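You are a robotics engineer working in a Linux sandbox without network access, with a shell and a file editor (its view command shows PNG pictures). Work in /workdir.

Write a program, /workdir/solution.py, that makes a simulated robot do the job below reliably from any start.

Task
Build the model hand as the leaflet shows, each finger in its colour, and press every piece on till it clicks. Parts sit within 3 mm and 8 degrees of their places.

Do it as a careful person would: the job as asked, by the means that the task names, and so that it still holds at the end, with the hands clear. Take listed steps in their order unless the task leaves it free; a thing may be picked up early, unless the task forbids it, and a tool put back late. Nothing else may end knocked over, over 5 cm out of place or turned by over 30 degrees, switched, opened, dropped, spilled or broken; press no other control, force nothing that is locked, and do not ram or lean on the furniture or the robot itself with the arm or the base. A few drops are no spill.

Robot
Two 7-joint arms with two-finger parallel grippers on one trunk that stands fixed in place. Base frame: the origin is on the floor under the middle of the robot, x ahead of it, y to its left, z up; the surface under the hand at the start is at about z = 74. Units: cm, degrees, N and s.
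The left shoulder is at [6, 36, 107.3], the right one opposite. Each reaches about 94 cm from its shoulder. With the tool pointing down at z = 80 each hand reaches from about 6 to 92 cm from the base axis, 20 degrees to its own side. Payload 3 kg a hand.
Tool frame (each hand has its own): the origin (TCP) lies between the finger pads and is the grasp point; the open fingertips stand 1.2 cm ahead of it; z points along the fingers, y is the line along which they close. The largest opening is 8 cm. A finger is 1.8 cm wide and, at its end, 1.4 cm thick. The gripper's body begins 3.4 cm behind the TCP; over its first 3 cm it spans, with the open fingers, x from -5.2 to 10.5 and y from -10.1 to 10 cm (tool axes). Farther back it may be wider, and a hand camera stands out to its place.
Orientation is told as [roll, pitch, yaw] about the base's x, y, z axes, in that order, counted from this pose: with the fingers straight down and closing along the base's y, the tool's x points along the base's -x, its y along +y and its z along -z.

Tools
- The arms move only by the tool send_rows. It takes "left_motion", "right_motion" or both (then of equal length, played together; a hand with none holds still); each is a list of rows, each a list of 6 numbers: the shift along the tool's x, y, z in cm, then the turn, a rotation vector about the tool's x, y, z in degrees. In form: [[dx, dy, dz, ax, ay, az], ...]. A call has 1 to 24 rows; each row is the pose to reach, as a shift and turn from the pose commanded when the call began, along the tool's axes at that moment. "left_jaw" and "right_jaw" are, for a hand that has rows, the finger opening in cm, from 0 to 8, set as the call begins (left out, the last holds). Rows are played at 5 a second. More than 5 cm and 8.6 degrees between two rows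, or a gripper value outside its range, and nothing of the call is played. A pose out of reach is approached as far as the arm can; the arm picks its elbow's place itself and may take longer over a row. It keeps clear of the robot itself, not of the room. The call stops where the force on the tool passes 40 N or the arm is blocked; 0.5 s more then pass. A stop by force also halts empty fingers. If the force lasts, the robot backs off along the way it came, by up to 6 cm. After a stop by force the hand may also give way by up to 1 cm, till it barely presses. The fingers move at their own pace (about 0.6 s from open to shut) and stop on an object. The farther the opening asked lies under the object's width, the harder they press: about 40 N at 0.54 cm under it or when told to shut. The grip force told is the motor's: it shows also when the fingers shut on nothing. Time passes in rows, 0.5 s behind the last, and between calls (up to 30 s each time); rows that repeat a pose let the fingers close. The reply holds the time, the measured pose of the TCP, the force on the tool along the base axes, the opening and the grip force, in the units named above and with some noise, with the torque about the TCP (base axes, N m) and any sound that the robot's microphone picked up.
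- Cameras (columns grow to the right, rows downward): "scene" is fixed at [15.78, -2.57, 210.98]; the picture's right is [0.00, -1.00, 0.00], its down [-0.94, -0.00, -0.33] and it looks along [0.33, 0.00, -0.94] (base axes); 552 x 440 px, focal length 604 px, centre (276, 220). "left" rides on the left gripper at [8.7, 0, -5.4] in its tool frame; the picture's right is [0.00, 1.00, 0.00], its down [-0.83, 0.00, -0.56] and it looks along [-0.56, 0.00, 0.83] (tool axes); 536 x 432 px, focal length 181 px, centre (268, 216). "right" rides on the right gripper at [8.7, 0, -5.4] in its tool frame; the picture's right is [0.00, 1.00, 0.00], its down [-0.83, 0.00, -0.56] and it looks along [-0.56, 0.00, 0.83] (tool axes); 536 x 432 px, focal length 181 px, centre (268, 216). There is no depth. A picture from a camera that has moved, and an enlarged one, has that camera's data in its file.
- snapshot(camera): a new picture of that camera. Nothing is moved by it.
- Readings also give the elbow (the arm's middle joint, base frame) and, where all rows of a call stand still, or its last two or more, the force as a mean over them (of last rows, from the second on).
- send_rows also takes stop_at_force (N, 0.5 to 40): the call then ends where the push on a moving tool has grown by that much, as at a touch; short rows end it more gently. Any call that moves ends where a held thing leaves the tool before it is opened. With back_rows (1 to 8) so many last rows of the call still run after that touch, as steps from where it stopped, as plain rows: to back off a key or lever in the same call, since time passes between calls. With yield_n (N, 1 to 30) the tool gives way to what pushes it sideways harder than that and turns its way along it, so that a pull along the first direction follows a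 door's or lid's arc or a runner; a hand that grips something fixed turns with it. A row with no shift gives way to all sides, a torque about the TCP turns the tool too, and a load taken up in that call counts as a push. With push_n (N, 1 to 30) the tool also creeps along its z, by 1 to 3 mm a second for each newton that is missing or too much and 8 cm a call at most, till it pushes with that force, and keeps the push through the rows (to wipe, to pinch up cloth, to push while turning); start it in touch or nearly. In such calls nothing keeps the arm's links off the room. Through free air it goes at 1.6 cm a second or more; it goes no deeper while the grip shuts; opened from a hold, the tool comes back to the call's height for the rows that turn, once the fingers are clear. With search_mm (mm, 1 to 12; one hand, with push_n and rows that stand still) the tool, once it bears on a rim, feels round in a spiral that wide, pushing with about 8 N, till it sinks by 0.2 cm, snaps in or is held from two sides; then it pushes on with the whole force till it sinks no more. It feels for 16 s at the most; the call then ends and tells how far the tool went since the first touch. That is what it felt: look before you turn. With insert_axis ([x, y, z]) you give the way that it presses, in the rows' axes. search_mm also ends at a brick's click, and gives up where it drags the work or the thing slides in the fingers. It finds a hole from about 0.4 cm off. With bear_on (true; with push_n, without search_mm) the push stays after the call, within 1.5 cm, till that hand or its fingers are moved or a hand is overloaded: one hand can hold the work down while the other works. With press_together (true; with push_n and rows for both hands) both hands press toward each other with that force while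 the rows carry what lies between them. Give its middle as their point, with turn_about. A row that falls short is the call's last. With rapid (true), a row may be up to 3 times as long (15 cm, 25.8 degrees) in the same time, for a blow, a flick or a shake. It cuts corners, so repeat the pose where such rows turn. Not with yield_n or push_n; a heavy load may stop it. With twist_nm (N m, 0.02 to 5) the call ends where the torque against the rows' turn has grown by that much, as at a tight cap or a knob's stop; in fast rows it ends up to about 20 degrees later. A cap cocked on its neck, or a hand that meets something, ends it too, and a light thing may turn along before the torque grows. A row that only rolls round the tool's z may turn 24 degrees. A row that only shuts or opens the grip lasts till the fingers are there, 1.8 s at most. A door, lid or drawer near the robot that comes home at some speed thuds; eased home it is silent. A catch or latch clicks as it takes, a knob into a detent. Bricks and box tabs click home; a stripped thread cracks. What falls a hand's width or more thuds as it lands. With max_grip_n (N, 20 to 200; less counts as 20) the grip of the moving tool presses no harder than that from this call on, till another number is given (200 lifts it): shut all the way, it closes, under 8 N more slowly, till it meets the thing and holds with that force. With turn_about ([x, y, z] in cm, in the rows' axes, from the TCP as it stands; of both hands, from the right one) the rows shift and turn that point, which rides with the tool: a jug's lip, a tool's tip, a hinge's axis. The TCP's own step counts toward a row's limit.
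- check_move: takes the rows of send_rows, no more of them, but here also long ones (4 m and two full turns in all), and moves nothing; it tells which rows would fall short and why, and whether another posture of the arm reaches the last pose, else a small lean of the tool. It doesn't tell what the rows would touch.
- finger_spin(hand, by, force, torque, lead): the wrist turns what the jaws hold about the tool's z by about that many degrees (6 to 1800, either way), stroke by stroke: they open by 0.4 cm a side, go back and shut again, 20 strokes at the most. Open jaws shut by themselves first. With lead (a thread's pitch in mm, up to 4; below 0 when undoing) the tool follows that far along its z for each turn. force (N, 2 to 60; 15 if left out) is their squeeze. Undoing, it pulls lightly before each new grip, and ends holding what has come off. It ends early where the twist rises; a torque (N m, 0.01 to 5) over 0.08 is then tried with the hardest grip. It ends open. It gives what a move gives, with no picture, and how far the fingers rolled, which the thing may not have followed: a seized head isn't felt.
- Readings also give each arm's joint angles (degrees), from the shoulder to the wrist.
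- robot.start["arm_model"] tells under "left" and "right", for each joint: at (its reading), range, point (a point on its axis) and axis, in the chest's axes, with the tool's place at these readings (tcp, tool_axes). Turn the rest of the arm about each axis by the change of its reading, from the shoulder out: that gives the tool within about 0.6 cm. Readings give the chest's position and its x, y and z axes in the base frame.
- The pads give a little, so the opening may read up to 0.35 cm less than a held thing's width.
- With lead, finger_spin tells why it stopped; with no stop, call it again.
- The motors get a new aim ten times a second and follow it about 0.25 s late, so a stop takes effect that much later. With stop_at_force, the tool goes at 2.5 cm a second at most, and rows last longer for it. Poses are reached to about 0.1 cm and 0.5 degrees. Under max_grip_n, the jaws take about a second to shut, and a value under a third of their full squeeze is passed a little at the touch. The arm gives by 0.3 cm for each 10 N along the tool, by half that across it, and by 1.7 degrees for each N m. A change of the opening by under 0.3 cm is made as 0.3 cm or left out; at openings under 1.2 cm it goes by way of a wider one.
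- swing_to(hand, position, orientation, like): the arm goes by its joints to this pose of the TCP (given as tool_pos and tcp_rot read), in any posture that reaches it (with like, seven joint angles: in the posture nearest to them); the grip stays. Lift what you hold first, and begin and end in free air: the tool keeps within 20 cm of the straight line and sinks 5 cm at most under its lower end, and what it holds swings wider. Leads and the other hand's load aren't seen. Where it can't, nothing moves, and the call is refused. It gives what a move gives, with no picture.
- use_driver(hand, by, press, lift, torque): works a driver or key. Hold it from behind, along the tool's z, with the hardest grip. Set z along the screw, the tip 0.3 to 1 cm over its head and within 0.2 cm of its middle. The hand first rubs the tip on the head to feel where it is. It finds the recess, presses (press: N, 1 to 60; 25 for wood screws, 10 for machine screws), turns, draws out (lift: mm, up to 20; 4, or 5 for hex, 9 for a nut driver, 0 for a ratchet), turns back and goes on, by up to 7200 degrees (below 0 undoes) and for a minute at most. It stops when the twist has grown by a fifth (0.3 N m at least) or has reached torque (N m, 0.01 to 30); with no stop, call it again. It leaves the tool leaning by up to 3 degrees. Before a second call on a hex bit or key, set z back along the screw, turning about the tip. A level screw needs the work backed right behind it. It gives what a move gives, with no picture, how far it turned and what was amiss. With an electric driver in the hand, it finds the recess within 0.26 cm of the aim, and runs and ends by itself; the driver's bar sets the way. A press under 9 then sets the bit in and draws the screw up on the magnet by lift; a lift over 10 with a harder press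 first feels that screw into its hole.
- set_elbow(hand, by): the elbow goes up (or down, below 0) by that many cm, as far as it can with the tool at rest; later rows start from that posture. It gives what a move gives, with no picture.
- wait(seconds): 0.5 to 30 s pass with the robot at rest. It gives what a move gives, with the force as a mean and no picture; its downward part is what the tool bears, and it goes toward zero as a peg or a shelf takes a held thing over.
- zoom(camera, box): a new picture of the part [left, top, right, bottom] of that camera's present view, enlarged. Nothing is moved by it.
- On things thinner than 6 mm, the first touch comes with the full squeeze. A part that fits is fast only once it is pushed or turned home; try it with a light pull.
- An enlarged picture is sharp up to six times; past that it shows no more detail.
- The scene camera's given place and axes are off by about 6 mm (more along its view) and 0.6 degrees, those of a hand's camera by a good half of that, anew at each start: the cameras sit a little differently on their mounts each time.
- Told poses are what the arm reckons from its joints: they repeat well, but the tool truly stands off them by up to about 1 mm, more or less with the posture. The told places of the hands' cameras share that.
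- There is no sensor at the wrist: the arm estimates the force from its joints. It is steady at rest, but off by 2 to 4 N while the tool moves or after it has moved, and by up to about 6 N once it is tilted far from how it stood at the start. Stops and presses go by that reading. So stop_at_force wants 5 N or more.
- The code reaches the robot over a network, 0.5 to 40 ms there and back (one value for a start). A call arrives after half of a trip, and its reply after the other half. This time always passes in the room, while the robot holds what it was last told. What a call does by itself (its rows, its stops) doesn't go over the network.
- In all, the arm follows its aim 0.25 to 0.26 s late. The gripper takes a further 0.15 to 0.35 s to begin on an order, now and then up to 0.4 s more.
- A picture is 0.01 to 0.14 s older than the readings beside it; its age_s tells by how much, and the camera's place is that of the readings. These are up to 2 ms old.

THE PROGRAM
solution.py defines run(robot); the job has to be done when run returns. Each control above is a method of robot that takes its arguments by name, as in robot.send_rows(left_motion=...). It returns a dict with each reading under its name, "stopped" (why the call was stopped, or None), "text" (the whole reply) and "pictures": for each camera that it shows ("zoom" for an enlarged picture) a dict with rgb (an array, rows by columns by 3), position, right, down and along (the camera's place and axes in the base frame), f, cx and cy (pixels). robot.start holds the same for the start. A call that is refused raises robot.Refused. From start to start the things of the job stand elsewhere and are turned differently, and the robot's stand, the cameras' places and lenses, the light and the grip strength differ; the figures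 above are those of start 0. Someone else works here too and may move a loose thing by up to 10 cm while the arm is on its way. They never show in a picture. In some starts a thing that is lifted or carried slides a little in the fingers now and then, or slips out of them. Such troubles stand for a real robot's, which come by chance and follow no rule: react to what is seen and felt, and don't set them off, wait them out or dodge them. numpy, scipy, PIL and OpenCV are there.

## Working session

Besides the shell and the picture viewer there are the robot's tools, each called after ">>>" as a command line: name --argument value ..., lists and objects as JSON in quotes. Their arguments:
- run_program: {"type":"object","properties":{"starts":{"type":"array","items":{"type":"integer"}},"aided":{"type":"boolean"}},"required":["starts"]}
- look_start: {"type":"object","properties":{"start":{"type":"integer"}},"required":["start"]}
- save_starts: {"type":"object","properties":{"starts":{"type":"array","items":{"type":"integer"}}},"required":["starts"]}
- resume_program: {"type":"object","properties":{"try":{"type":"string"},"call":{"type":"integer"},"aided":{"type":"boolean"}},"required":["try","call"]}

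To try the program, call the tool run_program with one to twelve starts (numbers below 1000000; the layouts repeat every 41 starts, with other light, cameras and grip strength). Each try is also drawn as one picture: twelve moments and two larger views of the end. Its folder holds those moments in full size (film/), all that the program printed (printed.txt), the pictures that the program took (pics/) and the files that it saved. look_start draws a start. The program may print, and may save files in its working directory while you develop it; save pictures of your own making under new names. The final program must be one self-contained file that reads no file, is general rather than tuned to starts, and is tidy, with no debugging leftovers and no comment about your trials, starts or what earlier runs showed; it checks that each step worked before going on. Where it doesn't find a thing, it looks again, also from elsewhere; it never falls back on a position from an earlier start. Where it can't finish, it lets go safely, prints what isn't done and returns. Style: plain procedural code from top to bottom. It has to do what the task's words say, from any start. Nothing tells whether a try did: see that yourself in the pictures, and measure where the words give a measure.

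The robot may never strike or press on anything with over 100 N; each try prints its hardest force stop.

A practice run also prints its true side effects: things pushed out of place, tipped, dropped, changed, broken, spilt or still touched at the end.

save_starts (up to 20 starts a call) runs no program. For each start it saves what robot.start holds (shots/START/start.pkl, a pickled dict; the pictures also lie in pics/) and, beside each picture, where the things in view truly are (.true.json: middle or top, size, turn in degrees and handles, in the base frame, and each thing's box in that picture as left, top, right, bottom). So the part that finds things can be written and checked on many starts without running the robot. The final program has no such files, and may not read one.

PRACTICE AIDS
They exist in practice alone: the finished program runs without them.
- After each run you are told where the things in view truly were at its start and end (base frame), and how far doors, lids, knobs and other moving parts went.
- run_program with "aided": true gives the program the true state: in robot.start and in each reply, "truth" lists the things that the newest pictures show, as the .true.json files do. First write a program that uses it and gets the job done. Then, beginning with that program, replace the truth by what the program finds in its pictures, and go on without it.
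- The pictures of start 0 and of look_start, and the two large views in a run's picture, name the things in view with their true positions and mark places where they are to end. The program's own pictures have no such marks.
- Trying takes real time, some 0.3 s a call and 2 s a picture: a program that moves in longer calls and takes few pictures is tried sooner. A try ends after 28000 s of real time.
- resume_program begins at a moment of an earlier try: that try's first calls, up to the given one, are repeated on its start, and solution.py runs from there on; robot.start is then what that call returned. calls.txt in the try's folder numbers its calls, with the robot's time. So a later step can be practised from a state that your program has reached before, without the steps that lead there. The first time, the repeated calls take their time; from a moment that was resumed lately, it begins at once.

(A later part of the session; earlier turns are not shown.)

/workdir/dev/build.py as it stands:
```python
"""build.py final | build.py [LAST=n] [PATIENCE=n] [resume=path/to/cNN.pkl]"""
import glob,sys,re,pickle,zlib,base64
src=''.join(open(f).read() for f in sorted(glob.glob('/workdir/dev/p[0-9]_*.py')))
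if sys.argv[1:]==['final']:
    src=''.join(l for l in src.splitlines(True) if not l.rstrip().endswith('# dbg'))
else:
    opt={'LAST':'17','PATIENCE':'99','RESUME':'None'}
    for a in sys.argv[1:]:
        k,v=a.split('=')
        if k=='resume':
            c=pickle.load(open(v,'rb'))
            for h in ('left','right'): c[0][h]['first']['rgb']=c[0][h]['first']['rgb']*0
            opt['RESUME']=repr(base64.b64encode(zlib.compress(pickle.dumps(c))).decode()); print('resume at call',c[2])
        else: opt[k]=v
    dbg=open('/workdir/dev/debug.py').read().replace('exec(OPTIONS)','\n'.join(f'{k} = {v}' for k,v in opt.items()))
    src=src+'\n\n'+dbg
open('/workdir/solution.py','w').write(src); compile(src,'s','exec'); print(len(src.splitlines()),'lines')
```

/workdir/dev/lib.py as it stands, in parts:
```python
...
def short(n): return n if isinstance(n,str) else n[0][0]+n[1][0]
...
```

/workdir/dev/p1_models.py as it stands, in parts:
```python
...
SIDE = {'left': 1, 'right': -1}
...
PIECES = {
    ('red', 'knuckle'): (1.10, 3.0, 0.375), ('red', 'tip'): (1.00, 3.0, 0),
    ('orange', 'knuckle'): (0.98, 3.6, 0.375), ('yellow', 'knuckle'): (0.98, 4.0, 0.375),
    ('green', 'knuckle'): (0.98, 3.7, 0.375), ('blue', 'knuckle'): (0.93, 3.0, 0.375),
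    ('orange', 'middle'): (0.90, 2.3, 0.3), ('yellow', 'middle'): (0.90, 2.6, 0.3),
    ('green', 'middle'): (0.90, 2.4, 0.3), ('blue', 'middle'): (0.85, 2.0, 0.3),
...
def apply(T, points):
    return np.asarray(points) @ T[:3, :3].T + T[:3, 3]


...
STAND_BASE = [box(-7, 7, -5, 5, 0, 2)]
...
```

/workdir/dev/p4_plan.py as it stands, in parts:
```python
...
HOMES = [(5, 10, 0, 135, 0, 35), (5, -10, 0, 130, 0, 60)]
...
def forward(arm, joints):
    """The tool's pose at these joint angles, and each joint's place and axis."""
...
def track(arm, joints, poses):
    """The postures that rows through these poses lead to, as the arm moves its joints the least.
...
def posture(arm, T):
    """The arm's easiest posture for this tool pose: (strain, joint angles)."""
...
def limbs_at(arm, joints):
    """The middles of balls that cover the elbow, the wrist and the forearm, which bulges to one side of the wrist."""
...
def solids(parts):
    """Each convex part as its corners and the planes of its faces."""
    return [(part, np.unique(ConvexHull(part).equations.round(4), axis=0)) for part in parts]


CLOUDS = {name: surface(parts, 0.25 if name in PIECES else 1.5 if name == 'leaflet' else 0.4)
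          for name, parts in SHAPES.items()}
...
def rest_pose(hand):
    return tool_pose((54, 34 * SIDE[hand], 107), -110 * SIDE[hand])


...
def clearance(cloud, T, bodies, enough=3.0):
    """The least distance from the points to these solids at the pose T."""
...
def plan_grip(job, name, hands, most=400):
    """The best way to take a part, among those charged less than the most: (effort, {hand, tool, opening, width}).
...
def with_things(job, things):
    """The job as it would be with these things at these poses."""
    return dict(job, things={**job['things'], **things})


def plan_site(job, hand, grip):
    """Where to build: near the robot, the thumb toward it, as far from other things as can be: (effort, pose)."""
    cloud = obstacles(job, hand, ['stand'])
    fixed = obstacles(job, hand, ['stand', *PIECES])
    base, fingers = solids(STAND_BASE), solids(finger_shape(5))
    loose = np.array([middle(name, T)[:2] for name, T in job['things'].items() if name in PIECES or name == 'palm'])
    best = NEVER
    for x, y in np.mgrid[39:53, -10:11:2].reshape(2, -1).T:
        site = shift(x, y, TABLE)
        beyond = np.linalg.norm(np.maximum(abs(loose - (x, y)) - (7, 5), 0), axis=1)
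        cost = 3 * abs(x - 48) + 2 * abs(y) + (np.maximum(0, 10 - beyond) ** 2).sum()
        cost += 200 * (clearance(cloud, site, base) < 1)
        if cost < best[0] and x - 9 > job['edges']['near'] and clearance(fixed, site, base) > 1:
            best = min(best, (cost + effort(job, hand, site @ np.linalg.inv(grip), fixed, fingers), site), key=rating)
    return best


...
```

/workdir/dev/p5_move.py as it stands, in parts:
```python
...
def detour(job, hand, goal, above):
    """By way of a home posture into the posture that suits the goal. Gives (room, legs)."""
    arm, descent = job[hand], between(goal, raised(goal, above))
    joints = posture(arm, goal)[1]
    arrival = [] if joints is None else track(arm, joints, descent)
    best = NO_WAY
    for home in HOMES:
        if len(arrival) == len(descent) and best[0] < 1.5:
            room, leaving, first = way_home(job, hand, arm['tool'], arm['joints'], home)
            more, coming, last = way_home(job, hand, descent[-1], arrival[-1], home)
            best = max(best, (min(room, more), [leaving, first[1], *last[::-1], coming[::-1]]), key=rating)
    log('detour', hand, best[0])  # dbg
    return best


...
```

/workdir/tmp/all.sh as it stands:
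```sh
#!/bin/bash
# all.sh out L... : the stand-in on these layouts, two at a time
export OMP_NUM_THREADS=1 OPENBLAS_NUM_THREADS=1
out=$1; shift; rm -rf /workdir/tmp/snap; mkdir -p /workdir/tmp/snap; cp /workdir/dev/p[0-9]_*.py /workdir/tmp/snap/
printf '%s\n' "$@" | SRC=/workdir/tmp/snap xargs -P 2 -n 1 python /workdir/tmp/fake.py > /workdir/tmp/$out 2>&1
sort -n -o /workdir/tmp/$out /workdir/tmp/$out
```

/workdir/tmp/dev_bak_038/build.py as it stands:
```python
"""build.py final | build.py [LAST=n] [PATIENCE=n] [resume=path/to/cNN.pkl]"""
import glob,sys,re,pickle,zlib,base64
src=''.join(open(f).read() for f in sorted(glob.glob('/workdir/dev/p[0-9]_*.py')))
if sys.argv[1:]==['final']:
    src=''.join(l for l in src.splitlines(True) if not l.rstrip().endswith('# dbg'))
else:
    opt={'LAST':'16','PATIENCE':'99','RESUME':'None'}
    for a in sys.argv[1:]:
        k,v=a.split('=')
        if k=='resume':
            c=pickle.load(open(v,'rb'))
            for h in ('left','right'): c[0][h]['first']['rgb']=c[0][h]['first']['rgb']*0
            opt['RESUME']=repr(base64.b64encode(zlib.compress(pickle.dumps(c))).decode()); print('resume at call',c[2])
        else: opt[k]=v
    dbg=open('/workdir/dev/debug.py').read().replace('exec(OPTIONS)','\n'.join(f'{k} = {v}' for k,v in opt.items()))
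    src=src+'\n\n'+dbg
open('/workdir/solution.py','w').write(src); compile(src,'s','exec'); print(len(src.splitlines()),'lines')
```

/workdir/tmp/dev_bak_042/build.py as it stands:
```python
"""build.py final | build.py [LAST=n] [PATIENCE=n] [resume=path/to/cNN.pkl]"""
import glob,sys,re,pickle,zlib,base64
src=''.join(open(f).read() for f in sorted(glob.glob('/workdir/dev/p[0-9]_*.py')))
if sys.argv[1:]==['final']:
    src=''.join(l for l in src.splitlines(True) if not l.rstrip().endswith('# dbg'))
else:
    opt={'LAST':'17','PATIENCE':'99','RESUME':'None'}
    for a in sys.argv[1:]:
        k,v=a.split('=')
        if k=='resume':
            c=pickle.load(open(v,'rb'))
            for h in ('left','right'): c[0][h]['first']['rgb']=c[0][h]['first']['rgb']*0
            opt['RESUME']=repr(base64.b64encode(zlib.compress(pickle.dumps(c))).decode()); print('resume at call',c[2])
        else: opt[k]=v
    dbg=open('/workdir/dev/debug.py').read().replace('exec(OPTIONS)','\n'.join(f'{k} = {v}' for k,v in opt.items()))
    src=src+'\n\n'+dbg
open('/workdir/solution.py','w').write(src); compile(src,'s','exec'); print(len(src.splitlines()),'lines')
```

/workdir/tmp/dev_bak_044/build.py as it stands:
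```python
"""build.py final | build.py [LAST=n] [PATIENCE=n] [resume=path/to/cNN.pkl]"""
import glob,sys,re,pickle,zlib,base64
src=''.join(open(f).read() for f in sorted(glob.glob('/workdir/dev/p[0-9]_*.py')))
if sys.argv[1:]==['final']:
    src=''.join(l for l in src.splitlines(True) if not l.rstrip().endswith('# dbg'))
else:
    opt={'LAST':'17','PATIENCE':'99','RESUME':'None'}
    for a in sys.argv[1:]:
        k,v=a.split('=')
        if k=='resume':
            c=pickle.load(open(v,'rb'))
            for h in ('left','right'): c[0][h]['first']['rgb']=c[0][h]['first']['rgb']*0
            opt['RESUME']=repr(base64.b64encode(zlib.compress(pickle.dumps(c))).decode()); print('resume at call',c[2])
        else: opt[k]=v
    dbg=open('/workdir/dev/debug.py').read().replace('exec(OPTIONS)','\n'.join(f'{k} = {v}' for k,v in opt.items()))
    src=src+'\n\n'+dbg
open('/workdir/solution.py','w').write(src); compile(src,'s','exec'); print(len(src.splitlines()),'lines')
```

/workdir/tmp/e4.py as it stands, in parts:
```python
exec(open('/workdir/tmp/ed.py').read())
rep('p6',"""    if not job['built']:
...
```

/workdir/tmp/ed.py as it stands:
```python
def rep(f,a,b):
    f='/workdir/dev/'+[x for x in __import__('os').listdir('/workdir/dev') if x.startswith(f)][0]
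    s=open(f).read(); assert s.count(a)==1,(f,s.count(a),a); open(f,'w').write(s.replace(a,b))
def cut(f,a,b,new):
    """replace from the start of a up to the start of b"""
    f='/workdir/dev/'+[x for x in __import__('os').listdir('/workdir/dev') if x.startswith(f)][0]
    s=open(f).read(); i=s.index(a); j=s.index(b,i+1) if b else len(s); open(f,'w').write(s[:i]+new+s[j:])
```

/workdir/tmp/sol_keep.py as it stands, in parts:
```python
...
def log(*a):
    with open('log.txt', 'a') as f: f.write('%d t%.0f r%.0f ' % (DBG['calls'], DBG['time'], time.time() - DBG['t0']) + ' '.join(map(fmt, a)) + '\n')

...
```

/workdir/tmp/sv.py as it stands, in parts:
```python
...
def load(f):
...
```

View /workdir/runs/048_start547/film.png

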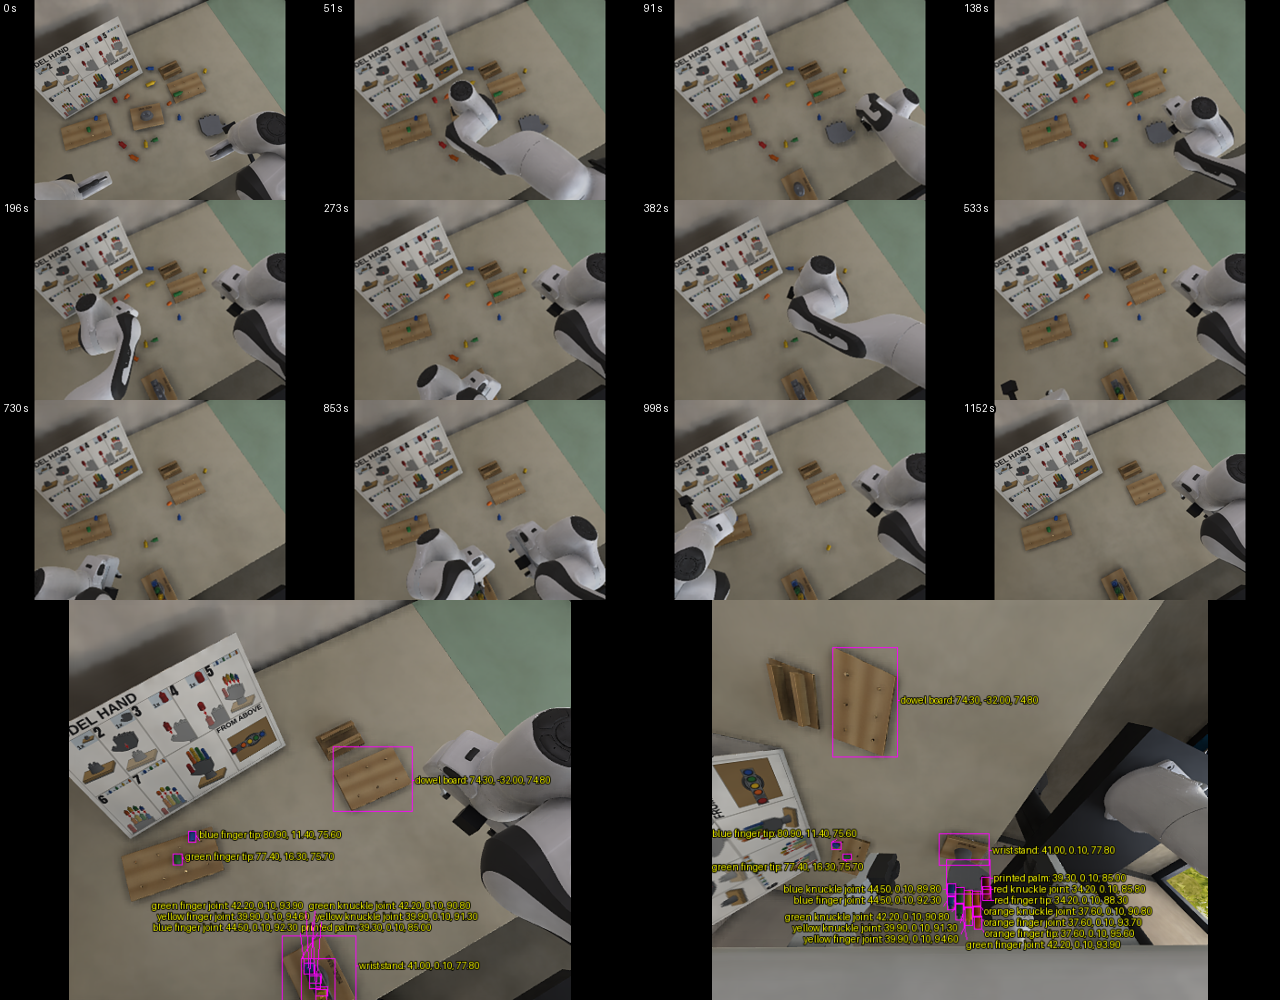

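```bash
cd /workdir; cat > tmp/slips.py <<'E'
import re,glob,numpy as np
np.set_printoptions(precision=0,suppress=True)
num=r'\[\s*(-?[\d.]+)\s+(-?[\d.]+)\s+(-?[\d.]+)\s*\]'
tot=0
for f in sorted(glob.glob('/workdir/runs/0[3-9]*/log.txt')):
    L=open(f).read().split('\n')
    for i,l in enumerate(L):
        m=re.search(r'TROUBLE (\((\w+) (\w+)\)|palm|stand) it slipped',l)
        if not m: continue
        key=m.group(2)[0]+m.group(3)[0] if m.group(2) else m.group(1)
        sends=[x for x in L[:i] if ' send ' in x or ' swung ' in x]
        p=re.search(num,sends[-1]); 
        if not p or ' swung ' in sends[-1]: print(f[14:-8],key,'in swing'); continue
        p=np.array(p.groups(),float); p0=re.search(num,sends[-2]); p0=np.array(p0.groups(),float) if p0 else p
        j=max(k for k in range(i) if ' picked ' in L[k]); held=int(l.split()[1][1:])-int(L[j].split()[1][1:])
        s=next((x for x in L[i:] if ' surveyed ' in x),None)
        q=s and re.search(r'\('+key+' '+num,s); near=s and re.search(r'near:([\d.]+)',s).group(1)
        q=np.array(q.groups(),float) if q else None
        d=(p-p0)[:2]; d=d/(np.linalg.norm(d)+1e-9)
        print(f[14:-8],key,'held %ds'%held,'at',p,'h %.0f'%(p[2]-74),'edge',near,'->',q,'' if q is None else 'dist %.0f along %.0f'%(np.linalg.norm((q-p)[:2]),(q-p)[:2]@d), L[i+1].split(' ',3)[3].replace('check_load','').split('< ',3)[-1][:48] if 0 else '')
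E
python tmp/slips.py
```

```text
033_start82 gk held 5s at [ 50. -15.  99.] h 25 edge 21.75 -> [ 53. -27.  75.] dist 12 along -12 
033_start82 ot held 9s at [62. 13. 96.] h 22 edge 21.75 -> [65.  8. 75.] dist 6 along 1 
037_start112 bm held 6s at [ 59. -34. 101.] h 27 edge 22.25 -> [ 79. -36.  75.] dist 19 along -12 
037_start159 bk held 12s at [ 54. -18.  91.] h 17 edge 22.00 -> [ 44. -28.  75.] dist 14 along -7 
037_start159 om held 7s at [ 50. -19.  97.] h 23 edge 22.00 -> [ 53. -20.  75.] dist 3 along -2 
037_start159 bm held 6s at [ 54.  -2. 101.] h 27 edge 22.00 -> [49. 10. 75.] dist 13 along -11 
037_start96 yk held 1s at [ 84. -18.  79.] h 5 edge 31.00 -> [ 85. -18.  75.] dist 0 along -0 
038_start227 ym held 6s at [49. -8. 90.] h 16 edge 26.25 -> [63. -8. 75.] dist 14 along -9 
038_start227 gm held 6s at [ 58.  21. 101.] h 27 edge 26.25 -> [70. 23. 76.] dist 12 along -8 
038_start228 palm held 5s at [54. 13. 93.] h 19 edge 21.25 -> [47. 15. 75.] dist 7 along -0 
038_start228 yk held 20s at [ 64. -17.  78.] h 4 edge 21.25 -> [ 58. -27.  76.] dist 12 along 0 
038_start228 gm held 7s at [ 49.  11. 101.] h 27 edge 21.25 -> [67. 20. 76.] dist 20 along -8 
038_start228 bm held 4s at [ 50. -19.  88.] h 14 edge 21.25 -> [ 50. -32.  75.] dist 13 along 8 
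038_start242 om held 7s at [61. -9. 95.] h 21 edge 21.50 -> [60. -5. 76.] dist 4 along 3 
041_start130 bk held 5s at [57.  1. 99.] h 25 edge 21.75 -> [ 50. -23.  75.] dist 24 along 9 
041_start130 yt held 2s at [ 50. -26.  80.] h 6 edge 21.75 -> [ 51. -27.  75.] dist 1 along -1 
041_start133 ot held 15s at [ 51. -17.  78.] h 4 edge 27.00 -> [ 59. -35.  75.] dist 20 along 0 
041_start133 ot held 17s at [ 47.  -7. 103.] h 29 edge 27.00 -> [ 41. -42.  75.] dist 36 along 0 
041_start147 rt held 3s at [67. 18. 89.] h 15 edge 21.50 -> [79. 19. 75.] dist 12 along 8 
041_start154 rk held 4s at [69. 27. 99.] h 25 edge 22.00 -> [74. 34. 75.] dist 8 along -4 
041_start154 rk held 5s at [45. 17. 89.] h 15 edge 22.00 -> [48. 26. 75.] dist 9 along -9 
041_start154 yk held 7s at [ 63. -11.  83.] h 9 edge 22.00 -> [ 69. -12.  75.] dist 6 along 1 
041_start160 ok held 8s at [61. 17. 83.] h 9 edge 21.75 -> [61. 16. 76.] dist 1 along -0 
041_start160 bk held 6s at [ 51. -14.  99.] h 25 edge 21.75 -> [ 47. -16.  75.] dist 4 along -3 
042_start292 bk held 11s at [48. -8. 99.] h 25 edge 26.75 -> [ 62. -20.  75.] dist 19 along -14 
042_start293 om held 3s at [ 50. -20.  95.] h 21 edge 26.50 -> [ 55. -13.  75.] dist 8 along 6 
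042_start293 bm held 4s at [ 71. -30.  99.] h 25 edge 26.50 -> [48. 10. 76.] dist 46 along 24 
042_start298 yk held 4s at [47. 13. 99.] h 25 edge 21.50 -> None  
042_start298 bt held 1s at [43.  7. 79.] h 5 edge 21.50 -> [43.  6. 75.] dist 1 along 0 
042_start299 bk held 1s at [ 58. -40.  79.] h 5 edge 26.25 -> [ 60. -41.  75.] dist 3 along 3 
042_start299 bm held 10s at [ 60. -10. 101.] h 27 edge 26.25 -> [ 42. -17.  75.] dist 19 along 6 
042_start304 rt held 4s at [62. 34. 87.] h 13 edge 21.75 -> [66. 49. 75.] dist 16 along -10 
042_start304 yt held 3s at [ 63. -32.  85.] h 11 edge 21.75 -> [ 63. -33.  75.] dist 1 along -1 
042_start304 gt held 6s at [ 46.   2. 101.] h 27 edge 21.75 -> None  
044_start431 yt held 5s at [ 46. -12.  88.] h 14 edge 27.00 -> [ 60. -11.  75.] dist 14 along -6 
047_start431 palm held 2s at [ 79. -13.  82.] h 8 edge 27.00 -> [ 90. -14.  75.] dist 11 along -10 
047_start438 ok held 5s at [47.  2. 87.] h 13 edge 26.50 -> [58. -5. 75.] dist 14 along -2 
047_start438 gm held 13s at [54. 18. 83.] h 9 edge 26.50 -> [57. 19. 75.] dist 3 along -1 
047_start504 stand held 6s at [58. -3. 85.] h 11 edge 26.75 -> [59. -4. 78.] dist 1 along -1 
047_start504 stand held 3s at [58. -3. 85.] h 11 edge 26.75 -> [59. -4. 78.] dist 1 along -1 
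047_start504 bm held 8s at [ 64. -14. 101.] h 27 edge 26.75 -> [ 71. -15.  75.] dist 7 along -5 
047_start521 ym held 9s at [54. 26. 80.] h 6 edge 26.75 -> [63. 30. 75.] dist 10 along -6 
047_start521 ot held 7s at [ 55.   8. 105.] h 31 edge 26.75 -> [73. 19. 76.] dist 21 along -19 
048_start537 palm held 1s at [ 77. -18.  78.] h 4 edge 26.50 -> [ 81. -14.  75.] dist 6 along 4 
048_start537 rk held 6s at [72. 12. 81.] h 7 edge 26.50 -> [75. 12. 76.] dist 2 along -1 
048_start537 ok held 3s at [42. -6. 90.] h 16 edge 26.50 -> [27. -3. 75.] dist 15 along 14 
048_start537 gk held 1s at [ 87. -23.  79.] h 5 edge 26.50 -> [ 88. -20.  75.] dist 2 along 2 
048_start547 yk held 9s at [ 60. -15.  99.] h 25 edge 31.50 -> [ 62. -16.  75.] dist 3 along -3 
048_start547 bk held 1s at [ 91. -22.  79.] h 5 edge 31.50 -> [ 91. -22.  75.] dist 0 along 0 
048_start547 bk held 9s at [ 53. -21.  81.] h 7 edge 31.50 -> [ 53. -20.  75.] dist 1 along -0 
048_start547 yt held 9s at [46. -8. 98.] h 24 edge 31.50 -> [ 50. -19.  75.] dist 12 along -11 
048_start547 yt held 5s at [44. -8. 97.] h 23 edge 31.50 -> None  
```

```bash
cd /workdir; python - <<'E'
import pickle,glob
for r,n in (('048_start547',('yellow','tip')),('042_start298',('yellow','knuckle')),('042_start304',('green','tip'))):
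    print(r,[ (k[-15:-11],list(pickle.load(open(k,'rb'))[2][n]['centre'])) for k in sorted(glob.glob(f'runs/{r}/k*_survey.pkl'))])
E
grep -h -o -E "near:[0-9.]+" runs/04[1278]*/log.txt | sort | uniq -c | awk '{printf "%s(%s) ",$2,$1}'; echo; for f in runs/04[1278]*/log.txt; do echo $(grep -m1 -o -E "near:[0-9.]+" $f | cut -d: -f2) $(grep -m1 " site " $f | sed -E 's/.*site \[ *//; s/\]//'); done | awk '{print int($2-$1)}' | sort -n | uniq -c | awk '{printf "%s(%s) ",$2,$1}'
```

```text
048_start547 [('k026', [78.2, -44.9, 74.8]), ('k093', [78.2, -44.9, 74.8]), ('k282', [78.2, -44.9, 74.8]), ('k416', [78.2, -44.9, 74.8]), ('k464', [78.2, -44.9, 74.8]), ('k763', [49.8, -19.2, 74.8]), ('k804', [16.5, 1.0, 5.8]), ('k828', [16.5, 1.0, 5.8]), ('k852', [16.5, 1.0, 5.8]), ('k876', [16.5, 1.0, 5.8]), ('k900', [16.5, 1.0, 5.8])]
042_start298 [('k025', [38.5, -12.2, 74.9]), ('k275', [28.1, 7.9, 75.0]), ('k299', [28.1, 7.9, 75.0]), ('k705', [37.8, -2.0, 91.3])]
042_start304 [('k025', [43.6, 10.5, 74.8]), ('k173', [43.6, 10.5, 74.8]), ('k721', [43.6, 10.5, 74.8]), ('k793', [35.6, 5.2, 74.8]), ('k817', [35.6, 5.2, 74.8])]
near:21.25(2) near:21.50(7) near:21.75(20) near:22.00(11) near:22.25(1) near:26.25(4) near:26.50(28) near:26.75(26) near:27.00(16) near:31.50(11) 
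-2(4) -1(7) 0(1) 2(1) 3(7) 5(1) 9(1) 12(3) 13(1) 14(1) 16(1) 17(4) 19(2) 21(8) 26(3) 
```

```bash
cd /workdir; cat > tmp/site.py <<'E'
exec(open('/workdir/dev/lib.py').read())
old=plan_site
for L in range(41):
    sc=pickle.load(open(f'/workdir/scenes/{L}.pkl','rb')); st=sc['start']
    job={'things':dict(sc['things']),'edges':sc['edges'],'built':[],'failed':[]}; job['site']=job['things']['stand']
    for h in SIDE:
        job[h]={'side':SIDE[h],'shoulder':np.add(st['chest position'],(6,36*SIDE[h],0))}; job[h]['resting']=limbs_at(job[h],posture(job[h],rest_pose(h))[1])
    plan=plan_grip(job,'stand',SIDE)[1]
    c,site=plan_site(job,plan['hand'],np.linalg.inv(plan['tool'])@job['things']['stand'])
    fut=with_things(job,{'model':site}); fut['things'].pop('stand'); cov=[short(n) for n in PIECES if n in job['things'] and clearance(apply(job['things'][n],CLOUDS[n]),site,solids(STAND_BASE))<1]
    print(L,'e%.0f'%job['edges']['near'],'lf%.0f'%job['things']['leaflet'][0,3],site[:2,3].astype(int),'D%.0f'%(site[0,3]-job['edges']['near']),'c%.0f'%c,','.join(cov),end=' | ' if L%3<2 else '\n')
print(); print([forward(job['right'],np.r_[h,0])[0][:3,3] for h in HOMES])
E
python tmp/site.py; python - <<'E'
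exec(open('/workdir/tmp/ed.py').read())
rep('p4',"""        cost = 3 * abs(x - 48) + 2 * abs(y) + (np.maximum(0, 10 - beyond) ** 2).sum()
        cost += 200 * (clearance(cloud, site, base) < 1)
""","""        cost = 3 * abs(x - 48) + 2 * abs(y) + (np.maximum(0, 10 - beyond) ** 2).sum()
        cost += 100 * (clearance(cloud, site, base) < 1) + 50 * max(0, job['edges']['near'] + 21 - x)
""")
rep('p4',"""    \"\"\"Where to build: near the robot, the thumb toward it, as far from other things as can be: (effort, pose).\"\"\"""","""    \"\"\"Where to build: the thumb toward the robot, away from other things, and far enough from the table's edge
    that a piece which slips stays on the table. Gives (effort, pose).\"\"\"""")
E
python tmp/site.py; for f in runs/04[78]*/log.txt; do awk '/ picked /{l=1} / pressed |TROUBLE| plan /{l=0} / swing /{n++; if(l)m++} END{printf "%d/%d ",m,n}' $f; done
```

```text
0 e22 lf82 [48 -2] D26 c9  | 1 e27 lf87 [48  0] D21 c7  | 2 e26 lf86 [ 48 -10] D22 c30 
3 e26 lf86 [39  0] D12 c39  | 4 e26 lf86 [48  6] D22 c25  | 5 e27 lf87 [43  0] D16 c24 
6 e26 lf86 [48 -4] D22 c14  | 7 e22 lf82 [39  0] D18 c36  | 8 e22 lf82 [48 -4] D26 c18 
9 e27 lf86 [41  0] D14 c30  | 10 e27 lf87 [48  0] D21 c8  | 11 e22 lf82 [39 -2] D17 c154 
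12 e26 lf86 [48  0] D22 c15  | 13 e26 lf88 [46 -6] D20 c25  | 14 e32 lf90 [41  0] D9 c28 
15 e27 lf88 [48  0] D21 c15  | 16 e22 lf82 [39  0] D17 c101  | 17 e21 lf81 [ 48 -10] D27 c25 
18 e27 lf86 [48  0] D21 c6  | 19 e26 lf88 [39  0] D12 c80  | 20 e21 lf82 [39  8] D18 c102 
21 e26 lf88 [39  0] D12 c36  | 22 e27 lf86 [42  0] D15 c28  | 23 e21 lf82 [48 -6] D27 c25 
24 e22 lf82 [39 -6] D18 c65  | 25 e21 lf82 [ 48 -10] D27 c35  | 26 e22 lf82 [41  8] D20 c44 
27 e27 lf86 [48 -6] D21 c17  | 28 e26 lf85 [40 -8] D14 c49  | 29 e26 lf87 [39  6] D12 c69 
30 e22 lf82 [ 39 -10] D17 c96  | 31 e22 lf82 [39 -2] D18 c53  | 32 e27 lf86 [39  0] D12 c37 
33 e27 lf87 [40  0] D13 c34  | 34 e26 lf86 [41  0] D15 c30  | 35 e27 lf86 [48  2] D21 c16 
36 e22 lf72 [ 48 -10] D26 c29  | 37 e21 lf82 [48  0] D27 c6  | 38 e22 lf81 [48  4] D26 c17 
39 e21 lf82 [39  0] D18 c39  | 40 e26 lf86 [39  0] D13 c40  | 
[array([ 57.01, -31.54,  89.56]), array([ 54.64, -31.75, 107.1 ])]
0 e22 lf82 [48 -2] D26 c9  | 1 e27 lf87 [48  0] D21 c7  | 2 e26 lf86 [ 48 -10] D22 c30 
3 e26 lf86 [46 10] D20 c200  | 4 e26 lf86 [48  6] D22 c25  | 5 e27 lf87 [48  0] D21 c51 
6 e26 lf86 [48 -4] D22 c14  | 7 e22 lf82 [43 -4] D22 c58  | 8 e22 lf82 [48 -4] D26 c18 
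9 e27 lf86 [ 48 -10] D21 c70  | 10 e27 lf87 [48  0] D21 c8  | 11 e22 lf82 [43 10] D21 c248 bt
12 e26 lf86 [48  0] D22 c15  | 13 e26 lf88 [48 -6] D22 c29  | 14 e32 lf90 [ 50 -10] D18 c268 
15 e27 lf88 [48  0] D21 c15  | 16 e22 lf82 [43 -6] D21 c215  | 17 e21 lf81 [ 48 -10] D27 c25 
18 e27 lf86 [48  0] D21 c6  | 19 e26 lf88 [45 -4] D18 c257  | 20 e21 lf82 [40  8] D19 c228 
21 e26 lf88 [ 47 -10] D20 c101  | 22 e27 lf86 [48 -4] D21 c40  | 23 e21 lf82 [48 -6] D27 c25 
24 e22 lf82 [42 -6] D20 c132  | 25 e21 lf82 [ 48 -10] D27 c35  | 26 e22 lf82 [43 10] D22 c46 
27 e27 lf86 [48 -6] D21 c17  | 28 e26 lf85 [48 -4] D22 c75  | 29 e26 lf87 [48  8] D22 c279 rk
30 e22 lf82 [ 48 -10] D26 c185 rk | 31 e22 lf82 [42 -2] D20 c103  | 32 e27 lf86 [48 10] D21 c87 
33 e27 lf87 [48 -8] D21 c51  | 34 e26 lf86 [ 48 -10] D22 c52  | 35 e27 lf86 [48  2] D21 c16 
36 e22 lf72 [ 48 -10] D26 c29  | 37 e21 lf82 [48  0] D27 c6  | 38 e22 lf81 [48  4] D26 c17 
39 e21 lf82 [43 10] D22 c60  | 40 e26 lf86 [48 -6] D22 c132  | 
[array([ 57.01, -31.54,  89.56]), array([ 54.64, -31.75, 107.1 ])]
0/2 2/3 1/4 2/6 2/9 2/4 4/7 2/4 1/4 3/4 0/4 0/4 1/6 1/5 0/2 1/10 2/5 1/2 1/6 0/5 2/7 0/3 3/6 2/4 
```

```bash
cd /workdir; SEED=6 bash tmp/all.sh o8.txt $(seq 0 40)
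```

```text
Still running in the background as job /tmp/bash_jobs.1000/3b3f3ad13238 (pid 14864).
```

```bash
cd /workdir; wc -l tmp/o8.txt; sleep 120; python - <<'E'
import re
for l in open('/workdir/tmp/o8.txt'):
    p=l.strip().split(' | '); ev=[x for x in p[1:] if re.search(r'TROUBLE|HIT|GAVE|CRASH|TIGHT|SEAT|cost|sw[L]?-?\d|NUDGE',x)]
    print(p[0],'as%d'%l.count('aside'),'swL%d'%l.count('swL'),' | '.join(ev)[:230])
E
```

```text
38 tmp/o8.txt
0 built 15 76s as3 swL1 ym:SEAT134 | gm:cost415,SEAT485,aside(gm)
1 built 15 110s as6 swL1 bk:sw,cost427,aside(bk) | bm:cost530,aside(bm)
2 built 15 65s as3 swL0 om:cost345,aside(om) | gt:SEAT137
3 built 15 154s as6 swL2 bm:cost400,aside(bm),sw
4 built 15 107s as6 swL3 gk:cost416 | bk:sw,cost501,aside(bk) | ym:cost352,aside(ym)
5 built 15 86s as6 swL1 bk:cost357,aside(bk) | bt:cost338,aside(bt)
6 built 15 62s as2 swL0 
7 built 15 83s as5 swL1 
8 built 15 76s as4 swL0 
9 built 15 92s as6 swL1 ok:SEAT128 | gk:sw,cost790,aside(gk),HIT finger -0.1 gk put_down/let_go/jaws | gm:SEAT483,aside(gm)
10 built 15 86s as7 swL3 yk:cost481
11 built 15 82s as4 swL1 
12 built 15 63s as3 swL1 
13 built 15 57s as3 swL1 
14 built 15 88s as7 swL0 bk:sw,cost804,aside(bk)
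15 built 15 71s as3 swL1 gm:SEAT123
16 built 15 115s as6 swL2 gt:cost350,aside(gt)
17 built 15 63s as2 swL1 
18 built 15 85s as7 swL2 
19 built 15 104s as5 swL1 rt:cost431,aside(rt) | ot:SEAT102
20 built 15 98s as4 swL3 
21 built 15 81s as5 swL0 stand:site[ 48. -10.],cost374,aside(yk),aside(bm)
22 built 15 74s as7 swL1 
23 built 15 73s as5 swL1 gm:SEAT149,aside(gm)
24 built 15 99s as7 swL2 
25 built 15 82s as3 swL1 om:cost406,aside(om) | ym:SEAT107
26 built 15 110s as4 swL3 
27 built 15 65s as5 swL3 palm:drag,cost380,handover,aside(palm),handover
28 built 15 72s as4 swL1 
29 built 15 82s as4 swL1 gk:cost334,aside(gk) | ym:sw,cost334,aside(ym) | ot:SEAT107
30 built 15 64s as3 swL2 bk:cost417,aside(bk)
31 built 15 86s as6 swL0 yk:sw,sw,cost684,aside(yk)
32 built 15 64s as5 swL2 
33 built 15 54s as3 swL0 
34 built 15 70s as7 swL2 bk:cost353,aside(bk)
35 built 15 41s as1 swL0 
36 built 15 69s as9 swL4 palm:cost454,aside(palm),swL | yt:sw,TROUBLE[the right hand didn't get there: out of reach],sw,aside(yt)
37 built 15 50s as3 swL1 ot:SEAT489,aside(ot),swL
38 built 15 70s as5 swL0 rt:sw,cost332,aside(rt) | bm:cost333,aside(bm)
39 built 15 49s as2 swL1 
40 built 15 55s as5 swL1 ym:SEAT454,aside(ym)
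```

```bash
cd /workdir; SEED=6 V=2 python tmp/fake.py 36 2>&1 | grep -B14 -A1 "TROUBLE (yellow" | sed -E 's/ +/ /g' | cut -c1-210
```

```text
 send left 3 {} [ 45.39 -10. 101.54] off [0. 0.] 2.84 [ 25 45 19 68 25 112 -135] 
 plan (yellow tip) 71.60 (right (170 -24) 3.06)
 route left roll 70 room 2 z 102 1 ok
 send left 18 {} [ 54. 34. 107.] off [0. 0.] 2.84 [ 7 -11 -4 132 -1 60 -107] 
 route right roll 87 room -0.30 z 125 1 [ 10 -47 8 168 -8 38 -148]
 route right roll -273 room -0.30 z 125 1 [-57 -73 36 136 48 91 116]
 detour right 1.50
 swing right 1.50 [ 40.55 -27.45 84.61] ([ 5 10 0 135 0 35 -106] [ 5 10 0 135 0 35 -50] [ 66 21 -60 134 29 39 -70])
 send right 12 {} [ 57. -31.55 89.57] off [0. 0.] 8.00 [ -3 10 8 135 -2 35 -104] 
 swung [ 5 10 0 135 0 35 -106] [ 5 10 0 135 0 35 -106] 
 swung [ 5 10 0 135 0 35 -50] [ 5 10 0 135 0 35 -50] 
 swung [ 66 21 -60 134 29 39 -70] [ 66 21 -60 134 29 39 -70] 
 send right 23 {} [ 40.55 -27.45 87.61] off [3. 0.] 8.00 [ 58 -12 -56 164 -96 15 -76] 
yellow tip: the right hand didn't get there: out of reach
 TROUBLE (yellow tip) the right hand didn't get there: out of reach
follow:1196 < travel:1337 < close_views:1504 < inspect:144 < fetch:1657 < add_part:1873 < do_step:1933
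```

```bash
cd /workdir; python - <<'E'
exec(open('/workdir/tmp/ed.py').read())
rep('p5',"""            best = max(best, (min(room, more), [leaving, first[1], *last[::-1], coming[::-1]]), key=rating)
""","""            if len(track(arm, last[0], coming[::-1])) == len(coming):
                best = max(best, (min(room, more), [leaving, first[1], *last[::-1], coming[::-1]]), key=rating)
""")
E
SEED=6 python tmp/fake.py 36 | cut -c1-400; python dev/build.py
```

```text
36 built 15 64s | stand:site[ 48. -10.] | palm:cost454,aside(palm),swL | rk:aside(rk),sw,swL | rt:sw,aside(rt),swL,sw | ok:sw | gk:aside(gk) | bk:sw | om:aside(om),swL | ym:sw,aside(ym) | gm:aside(gm) | yt:sw,sw | gt:aside(gt)
2058 lines
```

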